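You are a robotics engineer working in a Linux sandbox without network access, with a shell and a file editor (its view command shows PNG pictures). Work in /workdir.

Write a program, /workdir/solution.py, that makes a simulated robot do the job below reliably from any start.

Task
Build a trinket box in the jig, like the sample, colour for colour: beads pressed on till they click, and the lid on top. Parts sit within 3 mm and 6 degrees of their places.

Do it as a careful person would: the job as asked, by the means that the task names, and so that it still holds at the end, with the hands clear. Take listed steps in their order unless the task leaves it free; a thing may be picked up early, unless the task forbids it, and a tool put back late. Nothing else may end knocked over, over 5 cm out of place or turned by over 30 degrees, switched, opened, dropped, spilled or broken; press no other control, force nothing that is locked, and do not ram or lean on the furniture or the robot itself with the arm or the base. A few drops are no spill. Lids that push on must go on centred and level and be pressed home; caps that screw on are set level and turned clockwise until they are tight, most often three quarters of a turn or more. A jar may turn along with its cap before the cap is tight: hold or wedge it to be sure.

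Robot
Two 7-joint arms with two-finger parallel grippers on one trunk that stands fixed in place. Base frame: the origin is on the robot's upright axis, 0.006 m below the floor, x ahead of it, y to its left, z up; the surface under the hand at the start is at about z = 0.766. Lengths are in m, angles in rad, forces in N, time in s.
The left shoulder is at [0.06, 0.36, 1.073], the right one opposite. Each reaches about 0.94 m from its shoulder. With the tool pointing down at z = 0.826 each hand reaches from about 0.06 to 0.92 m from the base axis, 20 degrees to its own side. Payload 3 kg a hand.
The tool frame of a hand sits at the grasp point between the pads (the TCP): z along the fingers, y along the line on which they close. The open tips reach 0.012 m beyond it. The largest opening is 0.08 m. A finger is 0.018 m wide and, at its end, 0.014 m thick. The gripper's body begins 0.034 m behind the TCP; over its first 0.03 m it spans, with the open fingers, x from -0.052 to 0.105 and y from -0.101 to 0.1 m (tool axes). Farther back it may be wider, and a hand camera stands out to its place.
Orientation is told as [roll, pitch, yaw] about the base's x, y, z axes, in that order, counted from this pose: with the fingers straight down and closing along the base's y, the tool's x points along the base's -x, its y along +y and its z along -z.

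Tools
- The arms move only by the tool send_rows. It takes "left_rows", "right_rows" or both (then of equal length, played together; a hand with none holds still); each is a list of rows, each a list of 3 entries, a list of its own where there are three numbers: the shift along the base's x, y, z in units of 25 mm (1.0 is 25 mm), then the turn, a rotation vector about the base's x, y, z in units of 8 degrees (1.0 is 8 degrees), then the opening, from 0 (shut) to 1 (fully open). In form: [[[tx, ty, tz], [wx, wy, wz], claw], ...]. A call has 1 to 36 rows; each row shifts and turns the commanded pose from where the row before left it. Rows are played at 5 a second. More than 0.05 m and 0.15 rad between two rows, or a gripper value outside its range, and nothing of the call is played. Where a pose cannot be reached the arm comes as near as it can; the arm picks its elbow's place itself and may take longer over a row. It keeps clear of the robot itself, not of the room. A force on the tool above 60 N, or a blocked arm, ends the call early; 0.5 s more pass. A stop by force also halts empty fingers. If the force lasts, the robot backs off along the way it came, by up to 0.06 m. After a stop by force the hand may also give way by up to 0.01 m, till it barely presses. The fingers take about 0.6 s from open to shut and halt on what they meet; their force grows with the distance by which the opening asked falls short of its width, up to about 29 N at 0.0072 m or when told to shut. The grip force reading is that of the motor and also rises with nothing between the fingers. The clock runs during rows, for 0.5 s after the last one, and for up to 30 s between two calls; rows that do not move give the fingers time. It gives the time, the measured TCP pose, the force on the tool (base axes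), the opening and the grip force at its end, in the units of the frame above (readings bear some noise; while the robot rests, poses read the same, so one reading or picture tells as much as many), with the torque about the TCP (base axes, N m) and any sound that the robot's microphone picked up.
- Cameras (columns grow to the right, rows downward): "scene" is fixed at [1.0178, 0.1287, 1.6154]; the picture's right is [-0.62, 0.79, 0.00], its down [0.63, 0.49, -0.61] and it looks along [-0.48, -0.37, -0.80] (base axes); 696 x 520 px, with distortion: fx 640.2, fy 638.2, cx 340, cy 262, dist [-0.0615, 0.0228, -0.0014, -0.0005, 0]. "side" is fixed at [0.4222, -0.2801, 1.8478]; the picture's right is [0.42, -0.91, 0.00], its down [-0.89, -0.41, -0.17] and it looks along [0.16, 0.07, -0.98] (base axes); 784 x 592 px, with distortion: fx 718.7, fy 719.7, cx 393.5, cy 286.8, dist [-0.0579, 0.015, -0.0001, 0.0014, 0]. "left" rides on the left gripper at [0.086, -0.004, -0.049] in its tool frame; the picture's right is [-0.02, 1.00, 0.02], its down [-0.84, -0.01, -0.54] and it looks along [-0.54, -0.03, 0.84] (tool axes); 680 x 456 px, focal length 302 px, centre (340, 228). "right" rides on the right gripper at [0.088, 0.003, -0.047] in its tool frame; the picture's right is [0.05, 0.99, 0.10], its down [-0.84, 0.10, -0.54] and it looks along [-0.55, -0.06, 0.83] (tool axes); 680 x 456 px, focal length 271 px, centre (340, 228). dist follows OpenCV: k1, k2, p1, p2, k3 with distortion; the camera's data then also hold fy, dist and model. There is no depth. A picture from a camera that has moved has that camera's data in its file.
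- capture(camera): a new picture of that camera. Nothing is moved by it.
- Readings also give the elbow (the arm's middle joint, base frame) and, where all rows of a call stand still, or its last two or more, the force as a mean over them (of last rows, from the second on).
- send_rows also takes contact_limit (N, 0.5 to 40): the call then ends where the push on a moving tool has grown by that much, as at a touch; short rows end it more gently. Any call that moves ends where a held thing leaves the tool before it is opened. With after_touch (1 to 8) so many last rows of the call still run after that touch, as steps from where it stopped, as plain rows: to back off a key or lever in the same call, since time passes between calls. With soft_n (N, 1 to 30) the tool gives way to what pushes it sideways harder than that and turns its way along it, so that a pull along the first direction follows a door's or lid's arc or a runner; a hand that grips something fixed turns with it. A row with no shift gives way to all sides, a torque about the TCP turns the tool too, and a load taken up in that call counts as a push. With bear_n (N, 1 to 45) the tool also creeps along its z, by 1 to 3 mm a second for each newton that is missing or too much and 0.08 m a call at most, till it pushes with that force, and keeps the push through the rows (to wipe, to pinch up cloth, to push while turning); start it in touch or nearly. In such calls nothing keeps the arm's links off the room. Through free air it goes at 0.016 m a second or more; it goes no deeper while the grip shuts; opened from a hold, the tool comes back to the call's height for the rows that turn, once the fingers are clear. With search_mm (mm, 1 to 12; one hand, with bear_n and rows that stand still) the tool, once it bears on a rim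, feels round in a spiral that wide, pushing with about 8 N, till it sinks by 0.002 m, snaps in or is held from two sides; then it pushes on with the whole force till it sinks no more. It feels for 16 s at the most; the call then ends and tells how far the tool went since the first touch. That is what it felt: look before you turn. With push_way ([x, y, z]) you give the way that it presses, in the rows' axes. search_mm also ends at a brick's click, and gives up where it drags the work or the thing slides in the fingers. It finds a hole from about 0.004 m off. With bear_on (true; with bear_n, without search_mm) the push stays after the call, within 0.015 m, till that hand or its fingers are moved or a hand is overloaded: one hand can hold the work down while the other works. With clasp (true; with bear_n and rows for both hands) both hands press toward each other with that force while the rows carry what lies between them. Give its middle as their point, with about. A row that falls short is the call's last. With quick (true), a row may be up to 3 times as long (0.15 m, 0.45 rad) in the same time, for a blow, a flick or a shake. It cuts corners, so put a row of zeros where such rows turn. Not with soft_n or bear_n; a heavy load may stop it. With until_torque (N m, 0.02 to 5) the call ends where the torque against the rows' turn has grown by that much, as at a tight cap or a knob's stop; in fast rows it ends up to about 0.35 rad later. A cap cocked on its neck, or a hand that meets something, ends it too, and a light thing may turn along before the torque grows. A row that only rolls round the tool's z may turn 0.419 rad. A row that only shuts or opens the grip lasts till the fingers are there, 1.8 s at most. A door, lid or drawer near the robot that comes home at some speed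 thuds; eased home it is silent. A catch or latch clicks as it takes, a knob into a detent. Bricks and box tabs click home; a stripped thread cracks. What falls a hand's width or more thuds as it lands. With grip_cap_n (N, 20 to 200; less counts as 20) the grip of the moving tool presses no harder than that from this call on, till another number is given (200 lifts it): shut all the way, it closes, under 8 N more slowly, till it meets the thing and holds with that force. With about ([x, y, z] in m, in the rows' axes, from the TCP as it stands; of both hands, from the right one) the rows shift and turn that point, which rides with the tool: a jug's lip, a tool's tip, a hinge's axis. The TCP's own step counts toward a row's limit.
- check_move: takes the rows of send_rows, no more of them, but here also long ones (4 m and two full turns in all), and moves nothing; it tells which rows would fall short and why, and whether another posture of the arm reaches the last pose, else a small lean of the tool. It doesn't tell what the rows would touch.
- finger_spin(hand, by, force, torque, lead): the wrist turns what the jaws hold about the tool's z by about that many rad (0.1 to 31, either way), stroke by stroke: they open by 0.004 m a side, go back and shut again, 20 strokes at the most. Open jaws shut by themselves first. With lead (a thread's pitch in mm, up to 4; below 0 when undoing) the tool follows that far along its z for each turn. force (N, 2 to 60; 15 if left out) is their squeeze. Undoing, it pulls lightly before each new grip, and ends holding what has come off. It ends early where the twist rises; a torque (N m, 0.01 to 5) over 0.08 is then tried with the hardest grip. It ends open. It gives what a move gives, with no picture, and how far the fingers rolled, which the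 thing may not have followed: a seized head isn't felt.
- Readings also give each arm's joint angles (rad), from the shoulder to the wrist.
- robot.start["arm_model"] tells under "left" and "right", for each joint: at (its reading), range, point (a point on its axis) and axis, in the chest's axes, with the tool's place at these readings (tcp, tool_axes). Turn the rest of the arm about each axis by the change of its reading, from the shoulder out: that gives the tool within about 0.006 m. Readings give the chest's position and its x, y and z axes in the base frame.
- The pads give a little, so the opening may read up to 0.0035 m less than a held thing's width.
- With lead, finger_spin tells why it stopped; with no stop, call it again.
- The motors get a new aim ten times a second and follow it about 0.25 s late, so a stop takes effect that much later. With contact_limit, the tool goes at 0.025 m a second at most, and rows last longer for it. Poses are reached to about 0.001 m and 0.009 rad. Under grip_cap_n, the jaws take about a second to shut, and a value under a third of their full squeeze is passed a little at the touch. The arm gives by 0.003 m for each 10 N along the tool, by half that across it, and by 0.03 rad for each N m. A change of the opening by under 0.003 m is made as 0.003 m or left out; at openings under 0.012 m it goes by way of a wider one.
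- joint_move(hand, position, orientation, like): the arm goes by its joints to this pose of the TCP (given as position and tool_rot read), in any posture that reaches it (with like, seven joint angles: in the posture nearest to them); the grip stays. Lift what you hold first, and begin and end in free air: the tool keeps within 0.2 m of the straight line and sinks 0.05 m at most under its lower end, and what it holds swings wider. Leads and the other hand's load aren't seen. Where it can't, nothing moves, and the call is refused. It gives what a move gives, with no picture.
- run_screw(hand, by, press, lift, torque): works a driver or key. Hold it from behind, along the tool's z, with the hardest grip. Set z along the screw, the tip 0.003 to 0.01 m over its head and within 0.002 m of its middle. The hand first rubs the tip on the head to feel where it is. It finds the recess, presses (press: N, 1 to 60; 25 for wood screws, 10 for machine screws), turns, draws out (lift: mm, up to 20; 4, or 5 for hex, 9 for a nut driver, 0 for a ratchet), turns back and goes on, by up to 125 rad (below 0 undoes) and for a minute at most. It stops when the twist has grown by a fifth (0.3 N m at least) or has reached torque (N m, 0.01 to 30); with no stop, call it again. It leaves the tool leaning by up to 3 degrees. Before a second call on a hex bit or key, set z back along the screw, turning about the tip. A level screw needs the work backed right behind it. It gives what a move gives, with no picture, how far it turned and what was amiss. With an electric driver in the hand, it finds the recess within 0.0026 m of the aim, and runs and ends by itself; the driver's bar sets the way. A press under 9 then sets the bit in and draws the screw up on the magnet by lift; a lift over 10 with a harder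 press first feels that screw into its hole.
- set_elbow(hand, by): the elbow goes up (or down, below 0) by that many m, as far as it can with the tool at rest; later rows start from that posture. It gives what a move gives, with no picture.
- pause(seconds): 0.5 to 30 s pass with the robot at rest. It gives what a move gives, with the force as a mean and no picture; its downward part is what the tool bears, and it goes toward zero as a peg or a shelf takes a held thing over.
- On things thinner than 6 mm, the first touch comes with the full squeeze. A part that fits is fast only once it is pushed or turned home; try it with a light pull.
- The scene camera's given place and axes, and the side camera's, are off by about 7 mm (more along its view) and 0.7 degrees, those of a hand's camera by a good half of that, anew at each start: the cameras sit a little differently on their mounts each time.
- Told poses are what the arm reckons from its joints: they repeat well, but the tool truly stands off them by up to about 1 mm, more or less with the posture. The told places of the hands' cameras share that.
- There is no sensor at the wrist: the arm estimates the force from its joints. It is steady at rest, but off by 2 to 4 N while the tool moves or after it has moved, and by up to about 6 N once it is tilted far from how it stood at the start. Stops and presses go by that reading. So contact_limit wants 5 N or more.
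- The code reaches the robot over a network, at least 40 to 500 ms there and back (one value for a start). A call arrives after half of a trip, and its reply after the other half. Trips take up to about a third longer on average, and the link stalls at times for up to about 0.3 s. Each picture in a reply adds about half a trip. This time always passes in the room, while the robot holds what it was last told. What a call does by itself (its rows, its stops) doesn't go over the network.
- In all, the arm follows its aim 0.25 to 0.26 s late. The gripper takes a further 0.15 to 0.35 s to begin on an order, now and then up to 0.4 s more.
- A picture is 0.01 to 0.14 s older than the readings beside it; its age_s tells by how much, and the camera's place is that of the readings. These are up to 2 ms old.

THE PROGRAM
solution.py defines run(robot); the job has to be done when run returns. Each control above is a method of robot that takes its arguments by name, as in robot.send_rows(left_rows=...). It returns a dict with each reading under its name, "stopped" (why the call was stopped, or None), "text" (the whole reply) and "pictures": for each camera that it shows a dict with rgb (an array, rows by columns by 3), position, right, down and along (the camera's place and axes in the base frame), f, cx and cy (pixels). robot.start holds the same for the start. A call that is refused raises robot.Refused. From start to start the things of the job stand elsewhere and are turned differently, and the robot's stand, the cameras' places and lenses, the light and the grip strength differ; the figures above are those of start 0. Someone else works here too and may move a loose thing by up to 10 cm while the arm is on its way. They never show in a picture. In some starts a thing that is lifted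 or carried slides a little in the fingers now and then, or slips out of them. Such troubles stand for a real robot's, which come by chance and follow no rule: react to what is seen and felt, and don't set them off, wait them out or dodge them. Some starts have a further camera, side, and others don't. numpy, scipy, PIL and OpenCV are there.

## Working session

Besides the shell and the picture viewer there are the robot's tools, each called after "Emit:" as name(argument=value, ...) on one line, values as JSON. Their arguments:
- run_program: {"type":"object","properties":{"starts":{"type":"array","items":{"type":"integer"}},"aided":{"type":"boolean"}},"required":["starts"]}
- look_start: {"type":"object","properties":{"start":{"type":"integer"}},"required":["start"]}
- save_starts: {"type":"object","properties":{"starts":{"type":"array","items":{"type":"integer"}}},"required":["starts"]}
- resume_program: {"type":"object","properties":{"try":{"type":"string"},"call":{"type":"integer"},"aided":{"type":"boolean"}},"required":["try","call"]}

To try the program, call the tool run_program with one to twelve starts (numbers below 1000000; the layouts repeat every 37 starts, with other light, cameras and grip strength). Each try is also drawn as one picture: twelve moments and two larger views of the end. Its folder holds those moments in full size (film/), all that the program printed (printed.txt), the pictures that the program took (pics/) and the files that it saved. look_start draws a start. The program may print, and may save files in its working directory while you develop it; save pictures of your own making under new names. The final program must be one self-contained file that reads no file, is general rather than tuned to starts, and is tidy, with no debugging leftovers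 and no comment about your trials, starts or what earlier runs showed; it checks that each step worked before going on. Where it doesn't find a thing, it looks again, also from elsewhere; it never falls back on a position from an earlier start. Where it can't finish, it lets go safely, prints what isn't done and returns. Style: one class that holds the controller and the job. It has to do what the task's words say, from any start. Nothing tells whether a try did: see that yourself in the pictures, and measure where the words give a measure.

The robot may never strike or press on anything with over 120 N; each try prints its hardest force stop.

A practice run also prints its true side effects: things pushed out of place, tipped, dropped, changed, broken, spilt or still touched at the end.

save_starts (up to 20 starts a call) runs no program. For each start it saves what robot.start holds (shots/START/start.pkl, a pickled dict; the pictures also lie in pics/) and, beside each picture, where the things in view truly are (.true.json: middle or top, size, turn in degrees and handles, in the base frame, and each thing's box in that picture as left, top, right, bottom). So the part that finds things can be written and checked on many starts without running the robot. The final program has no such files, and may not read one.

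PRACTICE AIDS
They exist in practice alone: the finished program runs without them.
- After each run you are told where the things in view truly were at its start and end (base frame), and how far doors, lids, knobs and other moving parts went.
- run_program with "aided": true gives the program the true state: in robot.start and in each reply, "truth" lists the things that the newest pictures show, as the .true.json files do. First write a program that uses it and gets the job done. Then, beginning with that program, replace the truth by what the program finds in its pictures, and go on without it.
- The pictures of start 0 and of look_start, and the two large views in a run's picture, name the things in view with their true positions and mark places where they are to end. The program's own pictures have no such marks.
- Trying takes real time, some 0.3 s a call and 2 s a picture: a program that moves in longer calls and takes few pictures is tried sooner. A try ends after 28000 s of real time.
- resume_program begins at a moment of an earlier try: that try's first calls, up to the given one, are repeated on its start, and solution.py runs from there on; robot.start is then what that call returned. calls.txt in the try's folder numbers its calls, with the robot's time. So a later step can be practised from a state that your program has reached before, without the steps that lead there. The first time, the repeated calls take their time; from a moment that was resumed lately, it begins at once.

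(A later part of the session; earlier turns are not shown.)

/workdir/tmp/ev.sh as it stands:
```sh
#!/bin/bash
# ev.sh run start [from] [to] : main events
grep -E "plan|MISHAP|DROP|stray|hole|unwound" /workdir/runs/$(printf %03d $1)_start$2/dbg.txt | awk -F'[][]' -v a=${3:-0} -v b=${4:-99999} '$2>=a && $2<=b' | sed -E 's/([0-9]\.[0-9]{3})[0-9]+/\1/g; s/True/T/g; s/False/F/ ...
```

```bash
cd /workdir && cat src/j_work.py
```

```text
    # ------------------------------------------------------------ handling parts

    def reach_for(self, plan):
        """Bring the fingers down to a part, making sure on the way that it is still there."""
        hand, part, tool = plan.hand, plan.part, plan.take.tool
        self.claw[hand] = plan.take.opening / FULL_GAP
        self.travel(hand, raised(tool, 0.09))
        touched = self.lower(hand, raised(tool, 0.03)) > 3 * MM
        if self.is_gone(self.look(hand), part):
            raise Mishap(f'the {part.kind} is not where it was')
        if touched or self.lower(hand, tool) > (7 if part.astray else 3) * MM or apart(self.tool(hand), tool) > 4 * MM:
            self.blocked.append(tool)
            raise Mishap(f'something was in the way to the {part.kind}')

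    def take(self, plan):
        """Take a part and lift it."""
        hand, part = plan.hand, plan.part
        self.reach_for(plan)
        self.set_gap(hand, 0)
        dbg('gap', self.gap(hand), 'tool err', (self.tool(hand) - plan.take.tool)[:3, 3] * 1000)
        if not -5 * MM < self.gap(hand) - GRIP_WIDTH[part.kind] * self.scale < (1 if plan.action == 'fit' else 5) * MM:
            self.set_gap(hand, plan.take.opening)
            raise Mishap(f'the fingers missed the {part.kind}')
        self.held = Record(hand=hand, kind=part.kind, colour=part.colour, upright=part.upright or bool(plan.grip.laid),
                           pose=inv(self.tool(hand)) @ plan.take.tool @ inv((plan.grip.laid or plan.grip).tool))
        self.forget(part)
        self.draw_out()
        self.rise(hand, self.safe_height(self.aim[hand]))
        self.check_grip(self.look(hand), unsure=True)

    def draw_out(self):
        """Draw the held part out from under what overhangs the back of the table, so that it can be lifted."""
        held = self.held
        low = within_reach(held.hand, raised(self.aim[held.hand], 0.022), 0)
        under = self.outline(held.kind, inv(self.jig) @ low @ held.pose)[:, 0].max() - BACK
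        out = shifted(low, -(under + 0.015) * self.jig[:3, 0])
        if under > 0 and self.effort(held.hand, out, self.gap(held.hand), self.obstacles(out)) < np.inf:
            self.move(held.hand, low, 0.012, rest=0)
            self.move(held.hand, out, 0.012)

    def drag(self, plan):
        self.reach_for(plan)
        for tool in plan.path:
            self.move(plan.hand, tool, 5 * MM, rest=1)
            dbg('stroke', ((self.tool(plan.hand) - tool)[:3, 3] * 1000).round(1), self.state[plan.hand + '_ft_force'])
        plan.part.pose, plan.part.astray = shifted(plan.part.pose, plan.shift), False
        self.rise(plan.hand)

    def hand_over(self):
        """Pass an edgewise bar to the other hand, which takes it a quarter turn further round: with its holes up."""
        held, grip = self.held, TURNING_GRIPS['bar'][0]
        giver, taker = held.hand, OTHER[held.hand]

        def tools(yaw):
            axis = pose((self.jig[0, 3] - 0.11, 0, self.table + 0.17), yaw)
            roll = SIDE[taker] * np.cos(yaw) * 45 * DEG
            return (axis @ pose(roll=roll) @ pose((0, 0, -BAR_WIDTH / 2 * self.scale)) @ inv(held.pose),
                    axis @ pose(roll=-roll) @ pose((0, 0, -BAR_HEIGHT / 2 * self.scale), np.pi) @ grip.tool)

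        giving, taking = min(tools(0), tools(np.pi), key=lambda pair: strain(giver, pair[0]) + strain(taker, pair[1]))
        self.carry(giving)
        try:
            self.claw[taker] = 0.4
            self.move(taker, taking @ pose((0, 0, -0.1)), 0.036)
            self.move(taker, taking, 0.012)
            self.set_gap(taker, 0)
            dbg('handover', self.gap(taker), self.state[taker + '_ft_force'], (self.tool(taker) - taking)[:3, 3] * 1000)
            if -3 * MM < self.gap(taker) - BAR_WIDTH * self.scale < MM:
                held.hand, held.pose, held.upright = taker, inv(grip.tool), True
        finally:
            empty = self.working = OTHER[held.hand]
            self.set_gap(empty, 0.032)
            self.move(empty, self.aim[empty] @ pose((0, 0, -0.08)))
            self.change_to(held.hand)

    def safe_height(self, tool):
        """The least height over the table at which the tool and the held part, over this place, clear everything."""
        held, points = self.held, self.obstacles(tool)
        sag = tool[2, 3] - min(corners(box)[:, 2].min() for box in self.solids(held.kind, tool @ held.pose))
        points, height = points[points[:, 2] > self.table + CARRY_HEIGHT], sag + CARRY_HEIGHT + 0.08
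        while height > sag + CARRY_HEIGHT + MM:
            lower = within_reach(held.hand, raised(tool, self.table + height - 0.008 - tool[2, 3]))
            if min(hand_room(held.hand, lower, 0.016, points),
                   self.room_around(held.kind, lower @ held.pose, points)) < 0.011:
                break
            height -= 0.008
        return height

    def carry(self, to, via=()):
        """Carry the held part to a pose, no higher than the things on the way demand, so that it cannot fall far."""
        hand, start = self.held.hand, self.aim[self.held.hand]
        stops = [raised(tool, start[2, 3] - tool[2, 3]) for tool in (start, *via, to)]
        path = [tool for a, b in zip(stops, stops[1:]) for tool in glide(hand, a, b, 0.022)]
        heights = maximum_filter1d([self.safe_height(tool) for tool in path], 3)
        heights = np.minimum(np.maximum.accumulate(heights), np.maximum.accumulate(heights[::-1])[::-1])
        rows = np.arange(len(path))
        heights = (heights - 0.02 * abs(rows - rows[:, None])).max(1)
        path = [within_reach(hand, raised(tool, self.table + height - tool[2, 3]))
                for tool, height in zip(path, heights)]
        self.go(hand, glide(hand, start, path[0], 0.02) + path[1:] + glide(hand, path[-1], to, 0.016), 2)

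    def let_go(self, opening):
        hand, self.held = self.held.hand, None
        self.set_gap(hand, opening)
        self.rise(hand)

    def grip_in(self, view, guess, play):
        """The held part's pose in the tool's frame by its edges, and the share of them that was found."""
        held, to_camera = self.held, inv(self.mount[self.held.hand])
        drawing = DRAWINGS['held lid' if held.kind == 'lid' else shape_of(held)]
        x, share = fit([(view, drawing, lambda x: to_camera @ self.sized(guess @ pose(x[:3], *x[3:])))],
                       PLAY[held.kind] * play, search=10 * play, spacing=0.7 if held.kind == 'bead' else 1.5)
        return guess @ pose(x[:3], *x[3:]), share

    def check_grip(self, view, unsure=False):
        """Measure how the held part sits between the fingers; what it hides is then left out of the picture."""
        held = self.held
        if self.gap(held.hand) < 5 * MM:
            raise Mishap(f'the {held.kind} slipped out')
        at, share = self.grip_in(view, held.pose, 1)
        if unsure or share < 0.7:
            guesses = [(held.pose, 3)]
            if shape_of(held) == 'bar':
                guesses.append((inv(view.tool) @ self.by_holes(view, view.tool @ at, 20, 1)[0], 1))
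                guesses += [(pose((0, 0, out * MM), pitch=pitch * DEG) @ held.pose, 2)
                            for out, pitch in product((0, -5, 5), (0, -8, 8, -16, 16)) if share < 0.55]
            other, better = max((self.grip_in(view, *guess) for guess in guesses), key=lambda result: result[1])
            if better > share + 0.04:
                at, share = other, better
        change = inv(held.pose) @ at
        dbg('in hand', round(share, 2), (change[:3, 3] * 1000).round(2), (Rotation.from_matrix(change[:3, :3]).as_rotvec() / DEG).round(2))
        if share > 0.6:
            held.pose = at
        view.in_front += [(middle, half + 2 * MM)
                          for middle, half in self.solids(held.kind, inv(self.mount[held.hand]) @ held.pose)]
        return share > 0.6

    def check_floor(self, view):
        """Measure where the floor lies in the jig."""
        fitted = [(bar_drawing(drilled=False) if step.kind == 'bar' else DRAWINGS[step.kind], step.seat)
                  for step in self.built]
        drawing = assembled([(DRAWINGS['floor'], pose())] + fitted)
        guess = raised(self.floor, self.table - self.floor[2, 3])
        x, share = fit([(view, drawing, lambda x: inv(view.frame) @ self.sized(guess @ pose(x[:3], x[3])))],
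                       [1.2 * MM, 1.2 * MM, 0.4 * MM, 0.7 * DEG], search=8)
        dbg('floor', round(share, 2), (x[:3] * 1000).round(2), round(x[3] / DEG, 2))
        if share > 0.4:
            self.floor = guess @ pose(x[:3], x[3])

    def check_both(self):
        """Measure the held part and the floor in one picture. True if the part looks as it should."""
        view = self.look(self.held.hand)
        measured = self.check_grip(view)
        self.check_floor(view)
        return measured

    def put_down(self, put):
        """Lay the held part on the table."""
        held = self.held
        above = put.part @ inv(held.pose)
        self.carry(raised(above, self.table + self.safe_height(above) - above[2, 3]))
        self.check_grip(self.look(held.hand))
        self.lower(held.hand, put.part @ inv(held.pose))
        self.loose.append(loose_part(held.kind, held.colour, put.part, held.upright))
        self.let_go(put.opening)

    # ------------------------------------------------------------ fitting parts

    def tool_over(self, step, way, height, aside=(0, 0)):
        """The tool's pose that has the held part at a height over its seat."""
        return self.seat_of(step) @ pose((*np.multiply(aside, MM), height)) @ way.tilt @ inv(self.held.pose)

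    def height_over(self, step):
        """How far the held part, at its higher end, is over its seat."""
        reach = 0 if step.kind == 'bead' else HOLE * self.scale
        ends = apply(self.tool(self.held.hand) @ self.held.pose, [(-reach, 0, 0), (reach, 0, 0)])
        return ends[:, 2].max() - self.seat_of(step)[2, 3]

    def refitted(self, step, plan):
        """The planned way to the seat, or a new one if the part sits otherwise in the fingers."""
        tool = inv(self.held.pose)
        if norm((tool - plan.grip.tool)[:3, 3]) < 3 * MM and norm(turn_between(tool, plan.grip.tool)) < 3 * DEG:
            return plan.way
        way = self.fitting(step, plan.hand, self.present_grip(), self.around_seat(step))
        dbg('refit', way.cost, plan.way.cost)
        if way.cost > plan.way.cost + DETOUR:
            raise Mishap(f'the {step.kind} sits badly in the fingers')
        return way

    def round_the_box(self, hand, to):
        """Poses that lead a bead to its corner round the front: no hand could fetch it from in or behind the box."""
        start, end = (np.angle(complex(*(self.floor - tool)[:2, 3])) for tool in (self.aim[hand], to))
        straight, count = glide(hand, self.aim[hand], to, 0.01), int(abs(end - start) / (50 * DEG))
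        poses = []
        for share in np.arange(1, count + 1) / (count + 0.7):
            tool = straight[int(share * len(straight))].copy()
            tool[:3, 3] = apply(pose(self.floor[:3, 3], start + share * (end - start)), (-0.11, 0, 0))
            poses.append(tool)
        return poses

    def try_on(self, step, plan, aside):
        """Line the held part up over its seat and lower it as far as the hand goes along. True if it went on."""
        hand, entry = plan.hand, self.entry_height(step)
        for _ in range(3):
            way = self.refitted(step, plan)
            self.move(hand, self.tool_over(step, way, entry + HOVER), 8 * MM, rest=3)
            self.check_both()
            dbg('hover off', ((self.tool(hand) - self.tool_over(step, way, entry + HOVER))[:3, 3] * 1000).round(2))
            if apart(self.tool(hand), self.tool_over(step, way, 0)) < 1.2 * MM:
                break
        depth = TIP_DEPTH if way.rolled else 2 * TIP_DEPTH
        self.move(hand, self.tool_over(step, way, entry + HOVER / 2, aside), rest=1)
        self.lower(hand, self.tool_over(step, way, entry - depth, aside), 2 * MM)
        self.check_grip(self.look(hand))
        dbg('entered', round((self.height_over(step) - entry + depth) * 1000, 1), self.state[hand + '_ft_force'], bool(self.state['stopped']))
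        if self.height_over(step) > entry - depth / 2 + MM / 2:
            return False
        if not way.rolled:
            self.lower(hand, raised(self.aim[hand], (way.slide or -2 * MM) - self.height_over(step)))
            dbg('lowered', round(self.height_over(step) * 1000, 1), way.slide, self.state[hand + '_ft_force'], bool(self.state['stopped']))
        return step.kind != 'lid' or self.height_over(step) < 2.5 * MM

    def install(self, step, plan):
        """Bring the held part to its seat, let it go, and make sure that it sits there."""
        hand, entry = plan.hand, self.entry_height(step)
        self.clicked = False
        above = within_reach(hand, self.tool_over(step, self.refitted(step, plan), entry + 0.016), 0)
        self.carry(above, self.round_the_box(hand, above) if step.kind == 'bead' else ())
        if not self.check_both() and step.kind == 'bar':
            raise Mishap('the bar sits badly in the fingers')
        for aside in FEELERS:
            if self.try_on(step, plan, aside):
                break
            self.move(hand, raised(self.aim[hand], max(0, entry - self.height_over(step)) + 0.012), 8 * MM)
            self.check_both()
        else:
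            self.blocked.append(self.tool(hand))
            raise Mishap(f'the {step.kind} would not go on')
        self.let_go(GRIP_WIDTH[step.kind] * self.scale + RELEASE)
        if not self.is_seated(hand, step):
            raise Mishap(f'the {step.kind} is not in its place')

    def is_stuck(self, part, step):
        """Whether a part is a step's bar, and hangs on both of its dowels."""
        holes = apply(inv(self.seat_of(step)) @ self.sized(part.pose), [(-HOLE, 0, 0), (HOLE, 0, 0)])
        off = abs(holes[:, :2]) - (HOLE * self.scale, 0)
        return part.kind == 'bar' and part.astray and alike(part, step) and abs(off).max() < 5 * MM

    def push_home(self, bar, step):
        """Free a bar that has stuck aslant on its dowels: push on its higher half with the shut fingertips."""
        seat = self.seat_of(step)
        down = np.array([0, 0, -np.clip(bar.pose[2, 3] - seat[2, 3], MM, 6 * MM)])
        plan = self.stroke(bar, self.obstacles(seat, bar), down, offsets=np.copysign((16, 8, 26, 0), bar.pose[2, 0]))
        if plan is NO_WAY:
            raise DeadEnd('no hand can push the bar home')
        self.reach_for(plan)
        dbg('plan push', plan.hand, plan.cost, (self.tool(plan.hand) - plan.take.tool)[:3, 3] * 1000, self.state[plan.hand + '_ft_force'])
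        self.lower(plan.hand, plan.path[-1], force=2 * TOUCH)
        dbg('pushed', (self.tool(plan.hand) - plan.path[-1])[:3, 3] * 1000, self.state[plan.hand + '_ft_force'], self.state['stopped'])
        self.forget(bar)
        self.rise(plan.hand)
        if not self.is_seated(plan.hand, step):
            raise Mishap('the bar is still stuck')

    def is_seated(self, hand, step):
        """Look, from another side too if need be, whether a part lies in its place."""
        ahead = bearing(hand, self.floor[:3, 3])
        for yaw in (yaw_of(self.aim[hand]), ahead + 60 * DEG, ahead - 60 * DEG):
            middle = (self.floor[:3, 3] + self.seat_of(step)[:3, 3]) / 2 + (0, 0, 0.02)
            view = self.look_at(hand, middle, tool_pose(middle, yaw, 12 * DEG), 0.155)
            self.check_floor(view)
            view.in_front += [(inv(view.frame) @ frame, half) for frame, half in self.standing()]
            seat = self.seat_of(step)
            at, share = self.measure(view, step.kind, raised(seat, 1.5 * MM) if step.kind == 'bead' else seat, search=6)
            dbg('seated', round(share, 2), ((inv(seat) @ at)[:3, 3] * 1000).round(1), round(yaw_of(inv(seat) @ at) / DEG, 1))
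            outlined = share > (0.55 if step.kind == 'bead' else 0.66)
            if outlined and apart(at, seat) < 2.6 * MM and self.has_colour(view, step, seat):
                return True
        return False

    def has_colour(self, view, part, at):
        """Whether a picture shows a part's main colour at this pose."""
        ((colour, points, _), *_), height, *_ = SOUGHT[part.kind, tone_of(part.colour)]
        return read_at(view, view.colours[colour], apply(self.sized(at), at_height(points, height))).mean() > 0.6

    def press(self, step):
        """Press on a bead with the shut fingertips, harder and harder, until it clicks. True if it did."""
        middle, points = apply(self.sized(self.seat_of(step)), (0, 0, 10)), self.around_seat(step)

        def cost(hand, tool):
            turn = norm(turn_between(self.aim[hand], tool)) if hand == self.working else 10
            return self.effort(hand, tool, 0, points) + 10 * (np.pi - tilt_of(tool)) + 0.3 * turn

        hand, tool = min(((hand, tool_pose(middle, yaw * DEG, lean * DEG) @ pose((0, 0, -0.012 - 8 * self.scale)))
                          for hand, yaw, lean in product(SIDE, range(0, 360, 15), range(-20, 31, 5))),
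                         key=lambda way: cost(*way))
        self.claw[hand] = 0.0
        self.travel(hand, raised(tool, 0.02))
        self.move(hand, raised(tool, 6 * MM), 8 * MM)
        unloaded = self.state[hand + '_ft_force'][2]
        for _ in range(18):
            off = (self.tool(hand) - tool)[:3, 3]
            dbg('press', (off * 1000).round(1), self.state[hand + '_ft_force'], self.clicked, hand, round(180 - tilt_of(tool) / DEG))
            if self.clicked or self.state[hand + '_ft_force'][2] - unloaded > PRESS or off[2] < -4 * MM:
                break
            self.follow(hand, [shifted(self.aim[hand], (-off[0], -off[1], -3 * MM))], 1)
        self.move(hand, raised(tool, 0.012), 8 * MM, rest=0)
        self.rise(hand)
        if off[2] < -4 * MM:
            raise Mishap('the bead is not on its dowel')
        return self.clicked
```

```bash
cd /workdir/tmp; sh ev.sh 29 157 | head -40; grep -nE "seated|MISHAP" ../runs/029_start157/dbg.txt | cut -c1-120 | head -50
```

```text
[26] unwound None [-0.082,-0.679,-0.101,2.789,-0.073,1.031,-0.126]
[48] plan 0 purple bar lay left (0,2,45,0) 9.7 [0.739,0.052] T F F
[63] plan 0 purple bar fit right (0,2,8,0) 0.0 [0.609,0.054] T F F
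[84] plan 1 purple bar lay right (45,2,8,0) 11.8 [0.850,-0.387] T F F
[99] plan 1 purple bar fit right (0,2,8,0) 0.0 [0.727,-0.538] T F F
[120] plan 2 plain bar fit right (10,2,30,0) 2.0 [0.840,-0.289] T F F
[141] plan 3 plain bar fit right (10,2,30,0) 4.0 [0.808,-0.069] T F F
[150] MISHAP the bar sits badly in the fingers
[165] plan 4 green bar fit right (0,2,8,0) 0.0 [0.768,-0.413] T F F
[189] plan 5 green bar drag left F 9.8 [0.779,0.014] T F F
[200] plan 5 green bar fit right (0,2,8,0) 0.3 [0.766,-0.003] T F F
[221] plan 6 pink bar fit right (0,2,8,0) 0.0 [0.648,-0.176] T F F
[242] plan 7 pink bar fit right (0,2,8,0) 0.0 [0.661,-0.469] T F F
[250] MISHAP stopped in row 7 (right hand): the held thing left the tool; the commanded pose is now the measur
[256] plan 7 pink bar fit right (0,2,8,0) 0.0 [0.685,-0.447] T F F
[285] hole 0.022 0.938 [-0.306,-0.941,0.139]
[285] plan 8 bead fit right (0,2,0,0) 0.0 [0.704,-0.086] T F F
[330] hole -0.0 0.931 [0.990,0.0,0.139]
[330] plan 9 bead fit right (0,2,0,0) 0.6 [0.751,-0.283] T F F
[375] hole 0.038 0.958 [0.0,0.0,1.0]
[375] plan 10 bead fit right (0,2,0,0) 0.0 [0.637,-0.229] T F F
[420] hole -0.0 0.950 [0.990,0.0,0.139]
[420] plan 11 bead fit right (0,2,0,0) 0.0 [0.667,-0.013] T F F
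[456] plan 12 lid fit right (10,14,0,0) 0.0 [0.663,-0.355] T F F
[479] MISHAP the lid is not in its place
[494] stray lid None 0.810 [0.778,-0.178,0.828] 85.197 5.556
[494] plan 12 lid lay right (10,14,0,30) 24.0 [0.778,-0.179] T T F
[508] plan 12 lid fit right (10,14,0,30) 0.0 [0.692,-0.307] T F F
[531] MISHAP the lid is not in its place
[546] stray lid None 0.828 [0.778,-0.177,0.828] 85.101 6.148
[546] plan 12 lid lay right (10,14,0,30) 24.0 [0.778,-0.178] T T F
[560] plan 12 lid fit right (10,14,0,30) 0.0 [0.692,-0.307] T F F
[583] MISHAP the lid is not in its place
[598] stray lid None 0.798 [0.778,-0.178,0.827] 87.233 6.669
[598] plan 12 lid lay right (10,14,0,30) 24.0 [0.778,-0.178] T T F
[612] plan 12 lid fit right (10,14,0,30) 0.0 [0.692,-0.307] T F F
[635] MISHAP the lid is not in its place
[650] stray lid None 0.821 [0.779,-0.178,0.827] 86.585 7.725
[650] plan 12 lid lay right (10,14,0,30) 24.0 [0.778,-0.179] T T F
[664] plan 12 lid fit right (10,14,0,30) 0.0 [0.691,-0.307] T F F
25:[82] seated 0.79 [-0.1, -0.4, -0.0] -0.1
44:[118] seated 0.94 [-0.1, -0.2, 0.0] 0.1
57:[139] seated 0.87 [-0.1, 0.3, 0.1] -0.0
65:[150] MISHAP the bar sits badly in the fingers
68:[159] seated 0.31 [-2.1, -2.5, 0.0] 0.1
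70:[161] seated 0.29 [-1.0, -2.4, 0.0] 0.5
72:[163] seated 0.66 [-0.2, 0.6, -0.1] 0.1
86:[184] seated 0.62 [-0.6, 0.2, -0.1] 0.9
88:[186] seated 0.8 [0.0, 0.3, -0.1] 0.9
106:[219] seated 0.83 [0.2, -0.6, -0.0] -0.2
119:[240] seated 0.79 [0.4, 0.1, 0.1] -0.0
123:[250] MISHAP the right arm was stopped: stopped in row 7 (right hand): the held thing left the tool; the commanded p
136:[275] seated 0.81 [-0.1, -0.5, -0.1] -0.4
151:[304] seated 0.89 [0.8, 0.8, 1.5] 0.6
180:[350] seated 0.93 [0.2, -0.1, 1.5] -0.5
211:[396] seated 0.85 [0.9, 0.9, 1.5] 1.1
236:[440] seated 0.77 [0.1, 0.3, 1.6] -0.2
261:[475] seated 0.56 [0.1, 0.5, -0.2] 0.4
263:[477] seated 0.6 [0.2, 0.8, -0.1] 0.9
265:[479] seated 0.59 [0.4, -0.6, -0.1] -0.7
266:[479] MISHAP the lid is not in its place
268:[482] seated 0.59 [0.2, -0.6, -0.1] -0.6
270:[484] seated 0.59 [0.1, 0.7, -0.1] 0.8
272:[486] seated 0.58 [-0.0, -0.7, -0.2] -0.6
290:[527] seated 0.51 [0.0, 0.5, -0.1] 0.5
292:[529] seated 0.53 [-0.1, 0.3, -0.1] 0.2
295:[531] seated 0.65 [-0.5, -0.3, -0.2] -0.4
296:[531] MISHAP the lid is not in its place
298:[534] seated 0.65 [-0.7, -0.1, -0.3] -0.2
301:[536] seated 0.6 [0.2, 0.8, -0.0] 0.8
303:[538] seated 0.65 [-0.4, -0.2, -0.3] -0.3
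321:[579] seated 0.55 [-0.3, -1.2, -0.1] -0.7
323:[581] seated 0.6 [-0.1, 0.4, -0.1] 1.1
326:[583] seated 0.6 [-0.6, -0.9, -0.2] -0.4
327:[583] MISHAP the lid is not in its place
329:[586] seated 0.62 [-0.9, -0.5, -0.3] -0.0
331:[588] seated 0.61 [0.0, 0.4, -0.1] 1.0
333:[590] seated 0.63 [-0.8, -0.5, -0.3] -0.0
351:[631] seated 0.55 [-0.7, -1.0, -0.1] -0.8
353:[633] seated 0.56 [-0.5, -0.7, -0.1] -0.2
355:[635] seated 0.63 [-0.9, -0.7, -0.2] -0.5
356:[635] MISHAP the lid is not in its place
358:[638] seated 0.63 [-0.9, -0.7, -0.2] -0.5
360:[640] seated 0.6 [-0.3, -0.1, -0.1] 0.8
362:[642] seated 0.66 [-1.3, -0.6, -0.3] -0.1
380:[683] seated 0.58 [-0.4, -1.0, -0.1] -0.9
382:[685] seated 0.56 [-0.2, -0.5, -0.1] -0.2
384:[687] seated 0.65 [-1.0, -0.9, -0.2] -0.7
385:[687] MISHAP the lid is not in its place
387:[690] seated 0.64 [-1.0, -0.9, -0.2] -0.7
```

```bash
cd /workdir && cat src/i_plan.py
```

```text
    # ------------------------------------------------------------ planning
    # A plan tells which hand comes down on which part and how (take), and what is done then (action).

    def obstacles(self, near, but=None, steps=None):
        """Points on everything around a pose, except on one loose part; now, or after some steps."""
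        label = pose(self.sample[:3, 3], wrapped(yaw_of(self.sample), np.pi))
        boxes = self.standing(steps) + self.solids('label', label)
        boxes += [box for part in self.loose if part is not but for box in self.solids(part.kind, part.pose)]
        points = np.vstack([filled([(middle, half + MM) for middle, half in boxes if half[2] > MM]), self.clutter])
        return points[norm(points - near[:3, 3], axis=1) < 0.3]

    def room_around(self, kind, frame, points):
        return clearance(self.solids(kind, pose()), apply(inv(frame), points))

    def effort(self, hand, tool, gap, points):
        """The cost of having the tool at a pose."""
        cost = strain(hand, tool)
        ahead, _, up = apply(inv(self.jig) @ tool, HAND_CORNERS).T
        if cost == np.inf or up.min() < abs(tool[2, 1]) * gap / 2 or (up[ahead > BACK] < CLUTTER_HEIGHT).any():
            return np.inf
        cost += 4 * sum(apart(tool, other) < 0.01 and norm(turn_between(tool, other)) < 12 * DEG
                        for other in self.blocked)
        return cost + crowding(hand_room(hand, tool, gap, points))

    def hold(self, part, hand, grip, points, skews=((0, 0),)):
        """The best way for a hand to have this grip on a loose part: the tool's pose and the opening."""
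        best, spot = NO_WAY, grip.tool[:3, 3]
        for (yaw, roll), turn in product(np.radians(skews), np.radians(grip.turns)):
            tool = part.pose @ pose(yaw=turn) @ pose(spot, yaw, 0, roll) @ shifted(grip.tool, -spot)
            skewness = 0.2 * (abs(yaw) + abs(roll)) / DEG
            least = strain(hand, tool) + skewness
            if least >= best.cost or yaw and self.room_around(part.kind, tool @ inv(grip.tool), points) < 2 * MM:
                continue
            slant = 0.02 * abs(np.sin(yaw)) + 0.012 * abs(np.sin(roll))
            width = (GRIP_WIDTH[part.kind] * self.scale + slant) / np.cos(yaw)
            for spare, tightness in ((0.014, 0), (0.008, 0.5), (0.004, 2)):
                if least + tightness < best.cost:
                    cost = tightness + skewness + self.effort(hand, tool, width + spare, points)
                    best = cheapest([best, Record(cost=cost, tool=tool, opening=width + spare,
                                                  part=tool @ inv(grip.tool))])
        return best

    def around_seat(self, step):
        """The obstacles around a seat; a bead's own dowel is none."""
        seat = self.seat_of(step)
        points = self.obstacles(seat)
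        if step.kind == 'bead':
            local = apply(inv(seat), points)
            points = points[(local[:, 2] > 2 * MM) & (norm(local[:, :2], axis=1) > 0.01)]
        return points

    def fitting(self, step, hand, grip, points):
        """The best way to bring a part to its seat with this grip: its turn and roll, and how far it slides alone."""
        seat, best = self.seat_of(step), NO_WAY
        entry = self.entry_height(step)
        opening = GRIP_WIDTH[step.kind] * self.scale + RELEASE
        for roll, turn in product(ROLLS[step.kind], grip.turns):
            tilt = pose(yaw=turn * DEG, roll=roll * DEG)
            if roll:
                slides = [entry - TIP_DEPTH]
            else:
                slides = np.arange(0, max(MM, entry - 0.014), 3 * MM) if step.kind == 'bar' else [0.0]
            for slide in slides:
                tool = raised(seat, slide) @ tilt @ grip.tool
                cost = max(strain(hand, tool), strain(hand, raised(tool, entry + HOVER - slide)))
                cost += 100 * slide + 0.4 * abs(roll) + (20 if roll else 0)
                if cost < best.cost:
                    cost += self.effort(hand, tool, opening, points) - strain(hand, tool)
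                    best = cheapest([best, Record(cost=cost, tilt=tilt, slide=slide, rolled=bool(roll))])
        return best

    def fittings(self, step):
        """All hands and grips with which a step can be done, the best first."""
        points = self.around_seat(step)
        ways = [(hand, grip, self.fitting(step, hand, grip, points)) for hand in SIDE for grip in GRIPS[step.kind]]
        return ranked(Record(cost=grip.cost + way.cost, hand=hand, grip=grip, way=way) for hand, grip, way in ways)

    def takings(self, part, points, grips, most):
        """The best few hands and grips with which a part can be taken up."""
        best = []
        for grip, hand in product(ranked(grips), SIDE):
            if len(best) < most or grip.cost < best[-1].cost:
                take = self.hold(part, hand, grip, points, SKEWS[part.kind])
                best = ranked(best + [Record(cost=grip.cost + take.cost, part=part, hand=hand, grip=grip,
                                             take=take)])[:most]
        return best

    def direct_plan(self, part, points, fittings):
        """The best plan that brings a part straight to its seat."""
        best = NO_WAY
        for option in fittings:
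            extra = option.cost - fittings[0].cost
            if extra < min(best.cost, DETOUR):
                take = self.hold(part, option.hand, option.grip, points)
                best = cheapest([best, Record(cost=extra + take.cost, action='fit', part=part, hand=option.hand,
                                              grip=option.grip, take=take, way=option.way)])
        return best

    def onward_plan(self, part, points, fittings):
        """The best plan for a part without moving it elsewhere first: to fit it, or to turn it the right way up."""
        if part.astray:
            return NO_WAY
        if part.upright:
            return self.direct_plan(part, points, fittings)
        return Record(**vars(cheapest(self.takings(part, points, TURNING_GRIPS[part.kind], 1))), action='turn')

    def free_places(self, part):
        """Poses on the paper where a part would have room, each with the obstacles around it."""
        points = np.vstack([self.obstacles(self.jig @ pose((0, aside, 0)), part) for aside in (-0.2, 0.2)])
        grid = apply(self.jig, level_grid(PAPER, 0, 0.01))
        room = np.minimum(cKDTree(points[:, :2]).query(grid[..., :2])[0], 0.08)
        room -= 0.1 * (norm(grid - part.pose[:3, 3], axis=2) + abs(apply(inv(self.jig), grid)[..., 0] + 0.09))
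        for _, spot in peaks((grid, room + 1, 0 * room), 0.5, (0.035, 0.035), 24):
            near = points[norm(points - spot[:3, 3], axis=1) < 0.25]
            for yaw in {'bead': [0], 'lying bead': range(0, 360, 45)}.get(shape_of(part), range(0, 180, 15)):
                place = spot @ pose(yaw=yaw * DEG)
                front = self.outline(part.kind, inv(self.jig) @ place)[:, 0].min()
                if front > PAPER[0][0] - 0.012 and self.room_around(part.kind, place, near) > 0.012:
                    yield place, near

    def relay_plan(self, part, points, fittings):
        """The best plan that lays a part down elsewhere, where it is easy to go on with."""
        best, takings = NO_WAY, self.takings(part, points, MOVING_GRIPS[shape_of(part)], 8)
        for place, near in self.free_places(part) if takings else ():
            moved = loose_part(part.kind, part.colour, place, part.upright)
            onward = min(self.onward_plan(moved, near, fittings[:8]).cost, 3 * DETOUR)
            for option in takings:
                cost = DETOUR + onward + option.cost
                if cost < best.cost:
                    put = self.hold(moved, option.hand, option.grip, near)
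                    best = cheapest([best, Record(**dict(vars(option), cost=cost + put.cost), action='lay', put=put)])
            if best.cost < DETOUR + takings[0].cost + 1:
                break
        return best

    def dragging_plan(self, part, points, fittings):
        """The best plan that draws a bar, with the shut fingertips on its top, to where it is easy to go on with."""
        near = cKDTree(points[apply(inv(self.jig), points)[:, 0] < BACK, :2])
        axis = apply(self.sized(part.pose), np.outer(np.linspace(-50, 50, 51), (1, 0, 0)))
        later = self.obstacles(part.pose, part, self.steps[:WALL_STEPS]) if part.astray else points

        def outlook(shift):
            rooms = [near.query((axis + share * shift)[:, :2])[0].min() for share in np.linspace(0, 1, 12)]
            before, after = (apply(inv(self.jig), axis + by)[:, 0] for by in (0, shift))
            too_far = after.min() < PAPER[0][0] or after.max() > max(before.max(), 0.085)
            if too_far or min(rooms) < min(rooms[0] - MM, 0.011):
                return NO_WAY
            moved = loose_part(part.kind, part.colour, shifted(part.pose, shift), part.upright)
            onward = min(self.onward_plan(moved, later, fittings[:8]).cost,
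                         3 * DETOUR - 100 * self.room_around(part.kind, raised(moved.pose, 0.05), later))
            return Record(cost=1.5 * DETOUR + onward + 10 * (norm(shift) + abs(shift @ part.pose[:3, 1])), shift=shift)

        best, tall = NO_WAY, points[points[:, 2] > self.table + 8 * MM]
        for option in ranked(outlook(length * pose(yaw=yaw_of(part.pose) + way * DEG)[:3, 0])
                             for way, length in product(range(0, 360, 20), (0.025, 0.05, 0.08, 0.115)))[:8]:
            if option.cost + 2 < best.cost:
                best = cheapest([best, self.stroke(part, tall, option.shift, option.cost)])
        return best

    def stroke(self, part, points, shift, least_cost=0, offsets=(0, -25, 25, -45, 45)):
        """The best hand and path that draw a bar by a shift. They touch it on its trailing half, lest it tip over."""
        best, trailing = NO_WAY, -3 * shift @ part.pose[:3, 1] / norm(shift)
        for lean, offset, yaw, hand in product((12, 28, 50), offsets, range(0, 360, 18), SIDE):
            spot = np.multiply((offset, trailing, BAR_HEIGHT if part.upright else BAR_WIDTH), self.scale)
            start = part.pose @ tool_pose(spot, yaw * DEG, lean * DEG) @ pose((0.009, 0, -0.012))
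            path = [shifted(raised(start, -4 * MM), share * shift) for share in (0, 0.5, 1)]
            cost = least_cost + 0.03 * lean + 0.1 * abs(offset - offsets[0])
            for tool in [start] + path:
                cost += self.effort(hand, tool, 0, points) if cost < best.cost else 0
            best = cheapest([best, Record(cost=cost, action='drag', part=part, hand=hand,
                                          take=Record(tool=start, opening=0), path=path, shift=shift)])
        return best

    def plan_for(self, parts, fittings):
        """The best plan for any of these parts; the roundabout ones are only sought when they may be better."""
        cases = [(part, self.obstacles(part.pose, part)) for part in parts]
        plans = [self.onward_plan(part, points, fittings) for part, points in cases]
        if cheapest(plans).cost > DETOUR:
            plans += [self.relay_plan(part, points, fittings) for part, points in cases]
        if cheapest(plans).cost > 2 * DETOUR:
            plans += [self.dragging_plan(part, points, fittings) for part, points in cases if self.can_slide(part)]
        return ranked(plans)

    def can_slide(self, part):
        """Whether a part is a bar that lies on the table, and not in or on the box."""
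        axis = apply(inv(self.floor) @ self.sized(part.pose), at_height(patch(2 * HOLE, 1), 0))
        return part.kind == 'bar' and axis[:, 2].max() < 4 * MM and abs(axis[:, :2]).max(1).min() > 0.06

    def gets_walled_in(self, part):
        """Whether no hand could get at a part once the walls stand."""
        points = self.obstacles(part.pose, part, self.steps[:WALL_STEPS])
        return (apart(part.pose, self.jig) < 0.13
                and cheapest(self.takings(part, points, MOVING_GRIPS[part.kind], 1)).cost > DETOUR
                and (part.kind != 'bar' or self.dragging_plan(part, points, []).cost > 5 * DETOUR))

    def spare_place(self):
        """The best way to lay the held part on the table; the last centimetre is left to the touch."""
        held, best = self.held, NO_WAY
        for place, near in self.free_places(loose_part(held.kind, held.colour, self.tool(held.hand) @ held.pose)):
            hovering = loose_part(held.kind, held.colour, raised(place, 0.01))
            best = cheapest([best, self.hold(hovering, held.hand, self.present_grip(), near + (0, 0, 0.01))])
            if best.cost < 1:
                break
        if best is NO_WAY:
            raise Mishap(f'there is no room to lay the {held.kind} down')
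        return Record(part=raised(best.part, -0.01), opening=best.opening)

    def present_grip(self):
        return Record(tool=inv(self.held.pose), turns=GRIPS[self.held.kind][0].turns)
```

```bash
cd /workdir && cat src/e_arm.py
```

```text
# ---------------------------------------------------------------- what an arm can do

def tool_pose(at, yaw, lean=0.0, roll=0.0):
    """The tool pointing down, its camera behind it as seen along yaw; lean raises the camera."""
    return pose(at, yaw, 0, roll) @ pose(pitch=np.pi + lean)


def shoulder(hand):
    return np.array([0.06, 0.36 * SIDE[hand], 1.073])


def bearing(hand, point):
    way = point - shoulder(hand)
    return np.arctan2(way[1], way[0])


def posture(hand, tool):
    """How far the arm is from being stretched, how much its wrist is bent, and the angle of its last joint."""
    x, y, z = apply(inv(tool), shoulder(hand)) + (0, 0, TOOL_LENGTH)
    out = np.hypot(x, y) - WRIST_OFFSET
    span, middle = np.hypot(out, z), np.mean(TWIST_RANGE)
    at_wrist = np.arccos(min(1, (FOREARM ** 2 + span ** 2 - UPPER_ARM ** 2) / (2 * FOREARM * span)))
    bend = np.arctan2(out, -z) - at_wrist - 12 * DEG
    return ARM_LENGTH - span, bend, middle + wrapped(SIDE[hand] * np.arctan2(y, x) - middle)


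def strain(hand, tool):
    """A cost that grows near the arm's limits and is infinite beyond them."""
    slack, bend, twist = posture(hand, tool)
    margins = np.array([slack / 0.012, (bend - 0.1) / 0.4, min(twist - TWIST_RANGE[0], TWIST_RANGE[1] - twist) / 0.3])
    return np.inf if margins.min() < 0 else np.maximum(0, 1 - margins) ** 2 @ (3, 8, 2)


def within_reach(hand, tool, slack=4 * MM):
    """This pose, drawn level toward the shoulder as far as needed."""
    inward = -pose(yaw=bearing(hand, tool[:3, 3]))[:3, 0]
    for _ in range(6):
        tool = shifted(tool, inward * max(0, slack - posture(hand, tool)[0]))
    return tool


def swing_and_turn(hand, tool):
    """The tool's tilt, as a rotation vector, and its yaw, counted the way that the wrist can go."""
    axis = np.cross((0, 0, -1), tool[:3, 2])
    swing = axis / (norm(axis) + 1e-12) * np.arctan2(norm(axis), -tool[2, 2])
    yaw = yaw_of(Rotation.from_rotvec(-swing).as_matrix() @ tool[:3, :3])
    middle = bearing(hand, tool[:3, 3]) + SIDE[hand] * np.mean(TWIST_RANGE)
    return swing, middle + wrapped(yaw - middle)


def glide(hand, start, end, stride):
    """Poses, one a row, that lead from start to end and ease in and out."""
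    (swing_a, yaw_a), (swing_b, yaw_b) = swing_and_turn(hand, start), swing_and_turn(hand, end)
    way = end[:3, 3] - start[:3, 3]
    rows = max(norm(way) / stride, np.hypot(norm(swing_b - swing_a), yaw_b - yaw_a) / 0.125)
    steps = np.r_[0.5, np.ones(max(0, int(np.ceil(rows - 1.25)))), 0.5, 0.25]
    poses = []
    for share in np.cumsum(steps) / steps.sum():
        tool = tool_pose(start[:3, 3] + share * way, yaw_a + share * (yaw_b - yaw_a))
        tool[:3, :3] = Rotation.from_rotvec(swing_a + share * (swing_b - swing_a)).as_matrix() @ tool[:3, :3]
        poses.append(tool)
    return poses


def filled(boxes, step=5 * MM):
    """Points on the sides and tops of boxes."""
    points = []
    for middle, half in boxes:
        grid = np.stack(np.meshgrid(*[np.linspace(-1, 1, int(2 * size / step) + 2) for size in half]), -1)
        points.append(apply(middle, grid[(abs(grid[..., :2]).max(-1) == 1) | (grid[..., 2] == 1)] * half))
    return np.vstack(points)


def clearance(boxes, points):
    """The least distance from points to boxes that lie along the axes."""
    return min(np.sqrt((np.maximum(abs(points - middle[:3, 3]) - half, 0) ** 2).sum(1).min(initial=1.0))
               for middle, half in boxes)


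def hand_room(hand, tool, gap, points):
    """The least distance from points to the fingers, the hand and the wrist."""
    local = apply(inv(tool), points)
    x, y, _ = apply(inv(tool), shoulder(hand))
    wrist = np.r_[np.array([x, y]) * WRIST_OFFSET / np.hypot(x, y), -TOOL_LENGTH]
    above = local[local[:, 2] < -0.025]
    return min(clearance(finger_blocks(gap), local[abs(local[:, 0]) < 0.02]), clearance(HAND_BLOCKS, above),
               norm(above - wrist, axis=1).min(initial=1.0) - 0.085)


def crowding(room):
    """A cost that grows as the hand's room shrinks and is infinite without any."""
    return np.inf if room < 0.5 * MM else 3 * max(0, 1 - room / (5 * MM)) ** 2


NO_WAY = Record(cost=np.inf)


def ranked(options):
    """Those options that can be done, the cheapest first."""
    return sorted((option for option in options if option.cost < np.inf), key=lambda option: option.cost)


def cheapest(options):
    return (ranked(options) + [NO_WAY])[0]


# ---------------------------------------------------------------- grips

def grip(cost, lean, tip_height, offset=0, yaw=0, turns=(0, 180), laid=None):
    """The tool's pose in a part's frame, the fingertips so many millimetres over the part's underside.

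    The part's turns make no difference to it. A part that is to be laid down otherwise than it was
    taken has the grip for that in laid.
    """
    height = tip_height + 12 * np.cos(lean * DEG) + 9 * abs(np.sin(lean * DEG))
    tool = pose(yaw=yaw * DEG) @ tool_pose((offset * MM, 0, height * MM), 0, lean * DEG)
    return Record(cost=cost, tool=tool, turns=turns, laid=laid, name=(lean, tip_height, offset, yaw))


ALL_ROUND = range(0, 360, 15)
GRIPS = {'bar': [grip(0.05 * lean + 0.05 * (offset - 8), lean, 2, offset)
                 for lean, offset in product((0, 10, 20, 30, 38, 45), (8, 19, 30))],
         'bead': [grip(0.1 * lean, lean, 2, turns=ALL_ROUND) for lean in (0, 8, 16, 24, 32, 40)],
         'lid': [grip(0.05 * abs(lean - 10), lean, 14, yaw=yaw)
                 for lean, yaw in product((10, 0, 25, 38), range(0, 180, 30))]}


def makeshift_grips(leans, offsets, cost=0.5, **options):
    """Grips that only serve to get a part out of a tight place."""
    return [grip(cost + 0.05 * abs(lean) + 2 * abs(offset / offsets[-1]) + 0.4 * tip, lean, tip, offset, **options)
            for lean, offset, tip in product(leans, offsets, (2, 7.5))]


MOVING_GRIPS = {'bar': GRIPS['bar'] + makeshift_grips((0, 20, 40, -15, -30), (8, 30, 45, -10, -30, -45)),
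                'bead': GRIPS['bead'] + makeshift_grips((0, 20, 40, -15), (0, -5), turns=ALL_ROUND),
                'lying bead': [option for yaw in ALL_ROUND
                               for option in makeshift_grips((0, 20, 40, -15), (0, -5), DETOUR if yaw % 90 else 0,
                                                             yaw=yaw, turns=(0,))],
                'lid': GRIPS['lid'] + [grip(0.2 * tip, lean, tip, yaw=yaw)
                                       for lean, tip, yaw in product((-15, 5, 25), (16, 21), range(0, 180, 15))]}
MOVING_GRIPS['edgewise bar'] = MOVING_GRIPS['bar']
# A bar on its edge is taken so that the other hand can take it over; a bead is stood up by tilting the hand.
TURNING_GRIPS = {'bar': [grip(0, 0, 2, -36), grip(1, -15, 2, -36)],
                 'bead': [grip(0, 45, 2, 2, turns=(0,), laid=grip(0, -22, 1.5)),
                          grip(0, -22, 2, -3, turns=(180,), laid=grip(0, 45, 1.5))]}
GRIP_WIDTH = {'bar': BAR_WIDTH, 'bead': 2 * BEAD_RADIUS, 'lid': 2 * KNOB_RADIUS}
# Yaws and rolls of the hand against a part that the closing fingers set right.
SKEWS = {'bar': [(0, 0), (-15, 0), (15, 0), (0, -20), (0, 20), (-30, 0), (30, 0)],
         'bead': [(0, 0), (0, -20), (0, 20)], 'lid': [(0, 0)]}
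ROLLS = {'bar': sorted(range(-32, 33, 4), key=abs), 'bead': (0,), 'lid': (0,)}   # that the dowels set right
# How far a part may sit off in the fingers: along its own axes, then in yaw, pitch and roll.
PLAY = {kind: np.multiply(play, [MM] * 3 + [DEG] * 3)
        for kind, play in {'bar': (1.5, 0.6, 1.2, 0.4, 2.5, 0.4), 'bead': (1.2, 0.6, 0.4, 0.01, 0.01, 0.01),
                           'lid': (1.5, 0.6, 1.2, 3, 2, 2)}.items()}
```

```bash
cd /workdir/tmp; sh ev.sh 29 159 | head -40; echo; sh ev.sh 29 161; cat tt.py | head -20; sed -n 58,72p ../runs/029_start157/dbg.txt | cut -c1-150
```

```text
[27] unwound None [-0.087,-0.67,-0.099,2.803,-0.07,1.007,-0.129]
[46] plan 0 green bar drag right F 26.7 [0.881,-0.054] T T F
[49] MISHAP the bar is not where it was
[57] plan 0 purple bar fit right (30,2,19,0) 0.0 [0.694,-0.390] T F T
[78] plan 1 purple bar lay left (30,2,8,0) 14.3 [0.835,0.054] T F F
[95] plan 1 purple bar fit right (20,2,8,0) 2.6 [0.832,0.019] T F F
[116] plan 2 plain bar fit right (0,2,8,0) 0.0 [0.843,-0.360] T F F
[138] plan 3 plain bar fit right (10,2,8,0) 0.0 [0.718,0.068] T F F
[160] plan 4 green bar lay right (-15,2,8,0) 8.4 [0.859,-0.472] T F F
[174] plan 4 green bar fit right (20,2,8,0) 0.0 [0.742,-0.467] T F T
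[192] MISHAP no green bar can be taken
[195] MISHAP no green bar can be taken
[197] unwound None [-0.084,-0.672,-0.101,2.806,-0.073,1.005,-0.119]

[26] unwound None [-0.082,-0.682,-0.103,2.784,-0.072,1.042,-0.124]
[47] plan 0 purple bar fit right (38,2,30,0) 3.5 [0.821,-0.370] T F F
[56] MISHAP the bar sits badly in the fingers
[73] plan 0 purple bar fit right (38,2,30,0) 0.0 [0.848,-0.389] T F F
[94] plan 1 purple bar lay right (0,2,-10,0) 7.7 [0.798,-0.316] T F F
[108] plan 1 purple bar fit right (0,2,8,0) 0.0 [0.800,-0.337] T F F
[129] plan 2 plain bar fit right (20,2,8,0) 4.2 [0.813,-0.017] T F F
[132] MISHAP the bar is not where it was
[139] plan 2 plain bar drag left F 11.4 [0.810,0.097] T F F
[150] plan 2 plain bar fit right (10,2,8,0) 1.0 [0.733,0.096] T F F
[171] plan 3 plain bar drag right F 21.0 [0.877,-0.040] T F F
[184] MISHAP no plain bar can be taken
[187] MISHAP no plain bar can be taken
[189] unwound None [-0.087,-0.686,-0.096,2.786,-0.07,1.04,-0.124]
# tt.py run start name i,i,.. : truth of things with name at these calls
from ds import *
L=LOG(int(sys.argv[1]),int(sys.argv[2])); last=set()
for i in map(int,sys.argv[4].split(',')):
    o=L[i][2]; now={(tuple(t['centre']),t['yaw'],t['tilt']) for t in o.get('truth',[]) if sys.argv[3] in t['name']}
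    print(i,L[i][0][:4],o.get('right_position'),o.get('right_finger_gap'),o.get('heard'),*(now-last)); last=now or last
[141] plan 3 plain bar fit right (10, 2, 30, 0) 4.0 [0.8087, -0.0696] True False False
[146] gap 0.0122 tool err [0.0808, -0.0085, -0.1289]
[148] in hand 0.97 [5.55, -0.01, -17.23] [-0.0, -15.83, -0.24]
[148] refit 5.5916 0.4054
[150] in hand 0.96 [2.32, -0.05, -4.92] [0.0, -7.41, 0.07]
[150] floor 0.76 [-0.16, 0.37, -0.12] -0.11
[150] refit 33.9381 0.4054
[150] MISHAP the bar sits badly in the fingers
[154] in hand 0.93 [-0.3, -0.03, -0.74] [-0.0, -1.91, -0.04]
[159] floor 0.79 [0.09, -0.2, -0.33] 0.08
[159] seated 0.31 [-2.1, -2.5, 0.0] 0.1
[161] floor 0.78 [-0.1, 0.13, -0.4] 0.01
[161] seated 0.29 [-1.0, -2.4, 0.0] 0.5
[163] floor 0.78 [0.1, -0.12, -0.16] -0.14
[163] seated 0.66 [-0.2, 0.6, -0.1] 0.1
```

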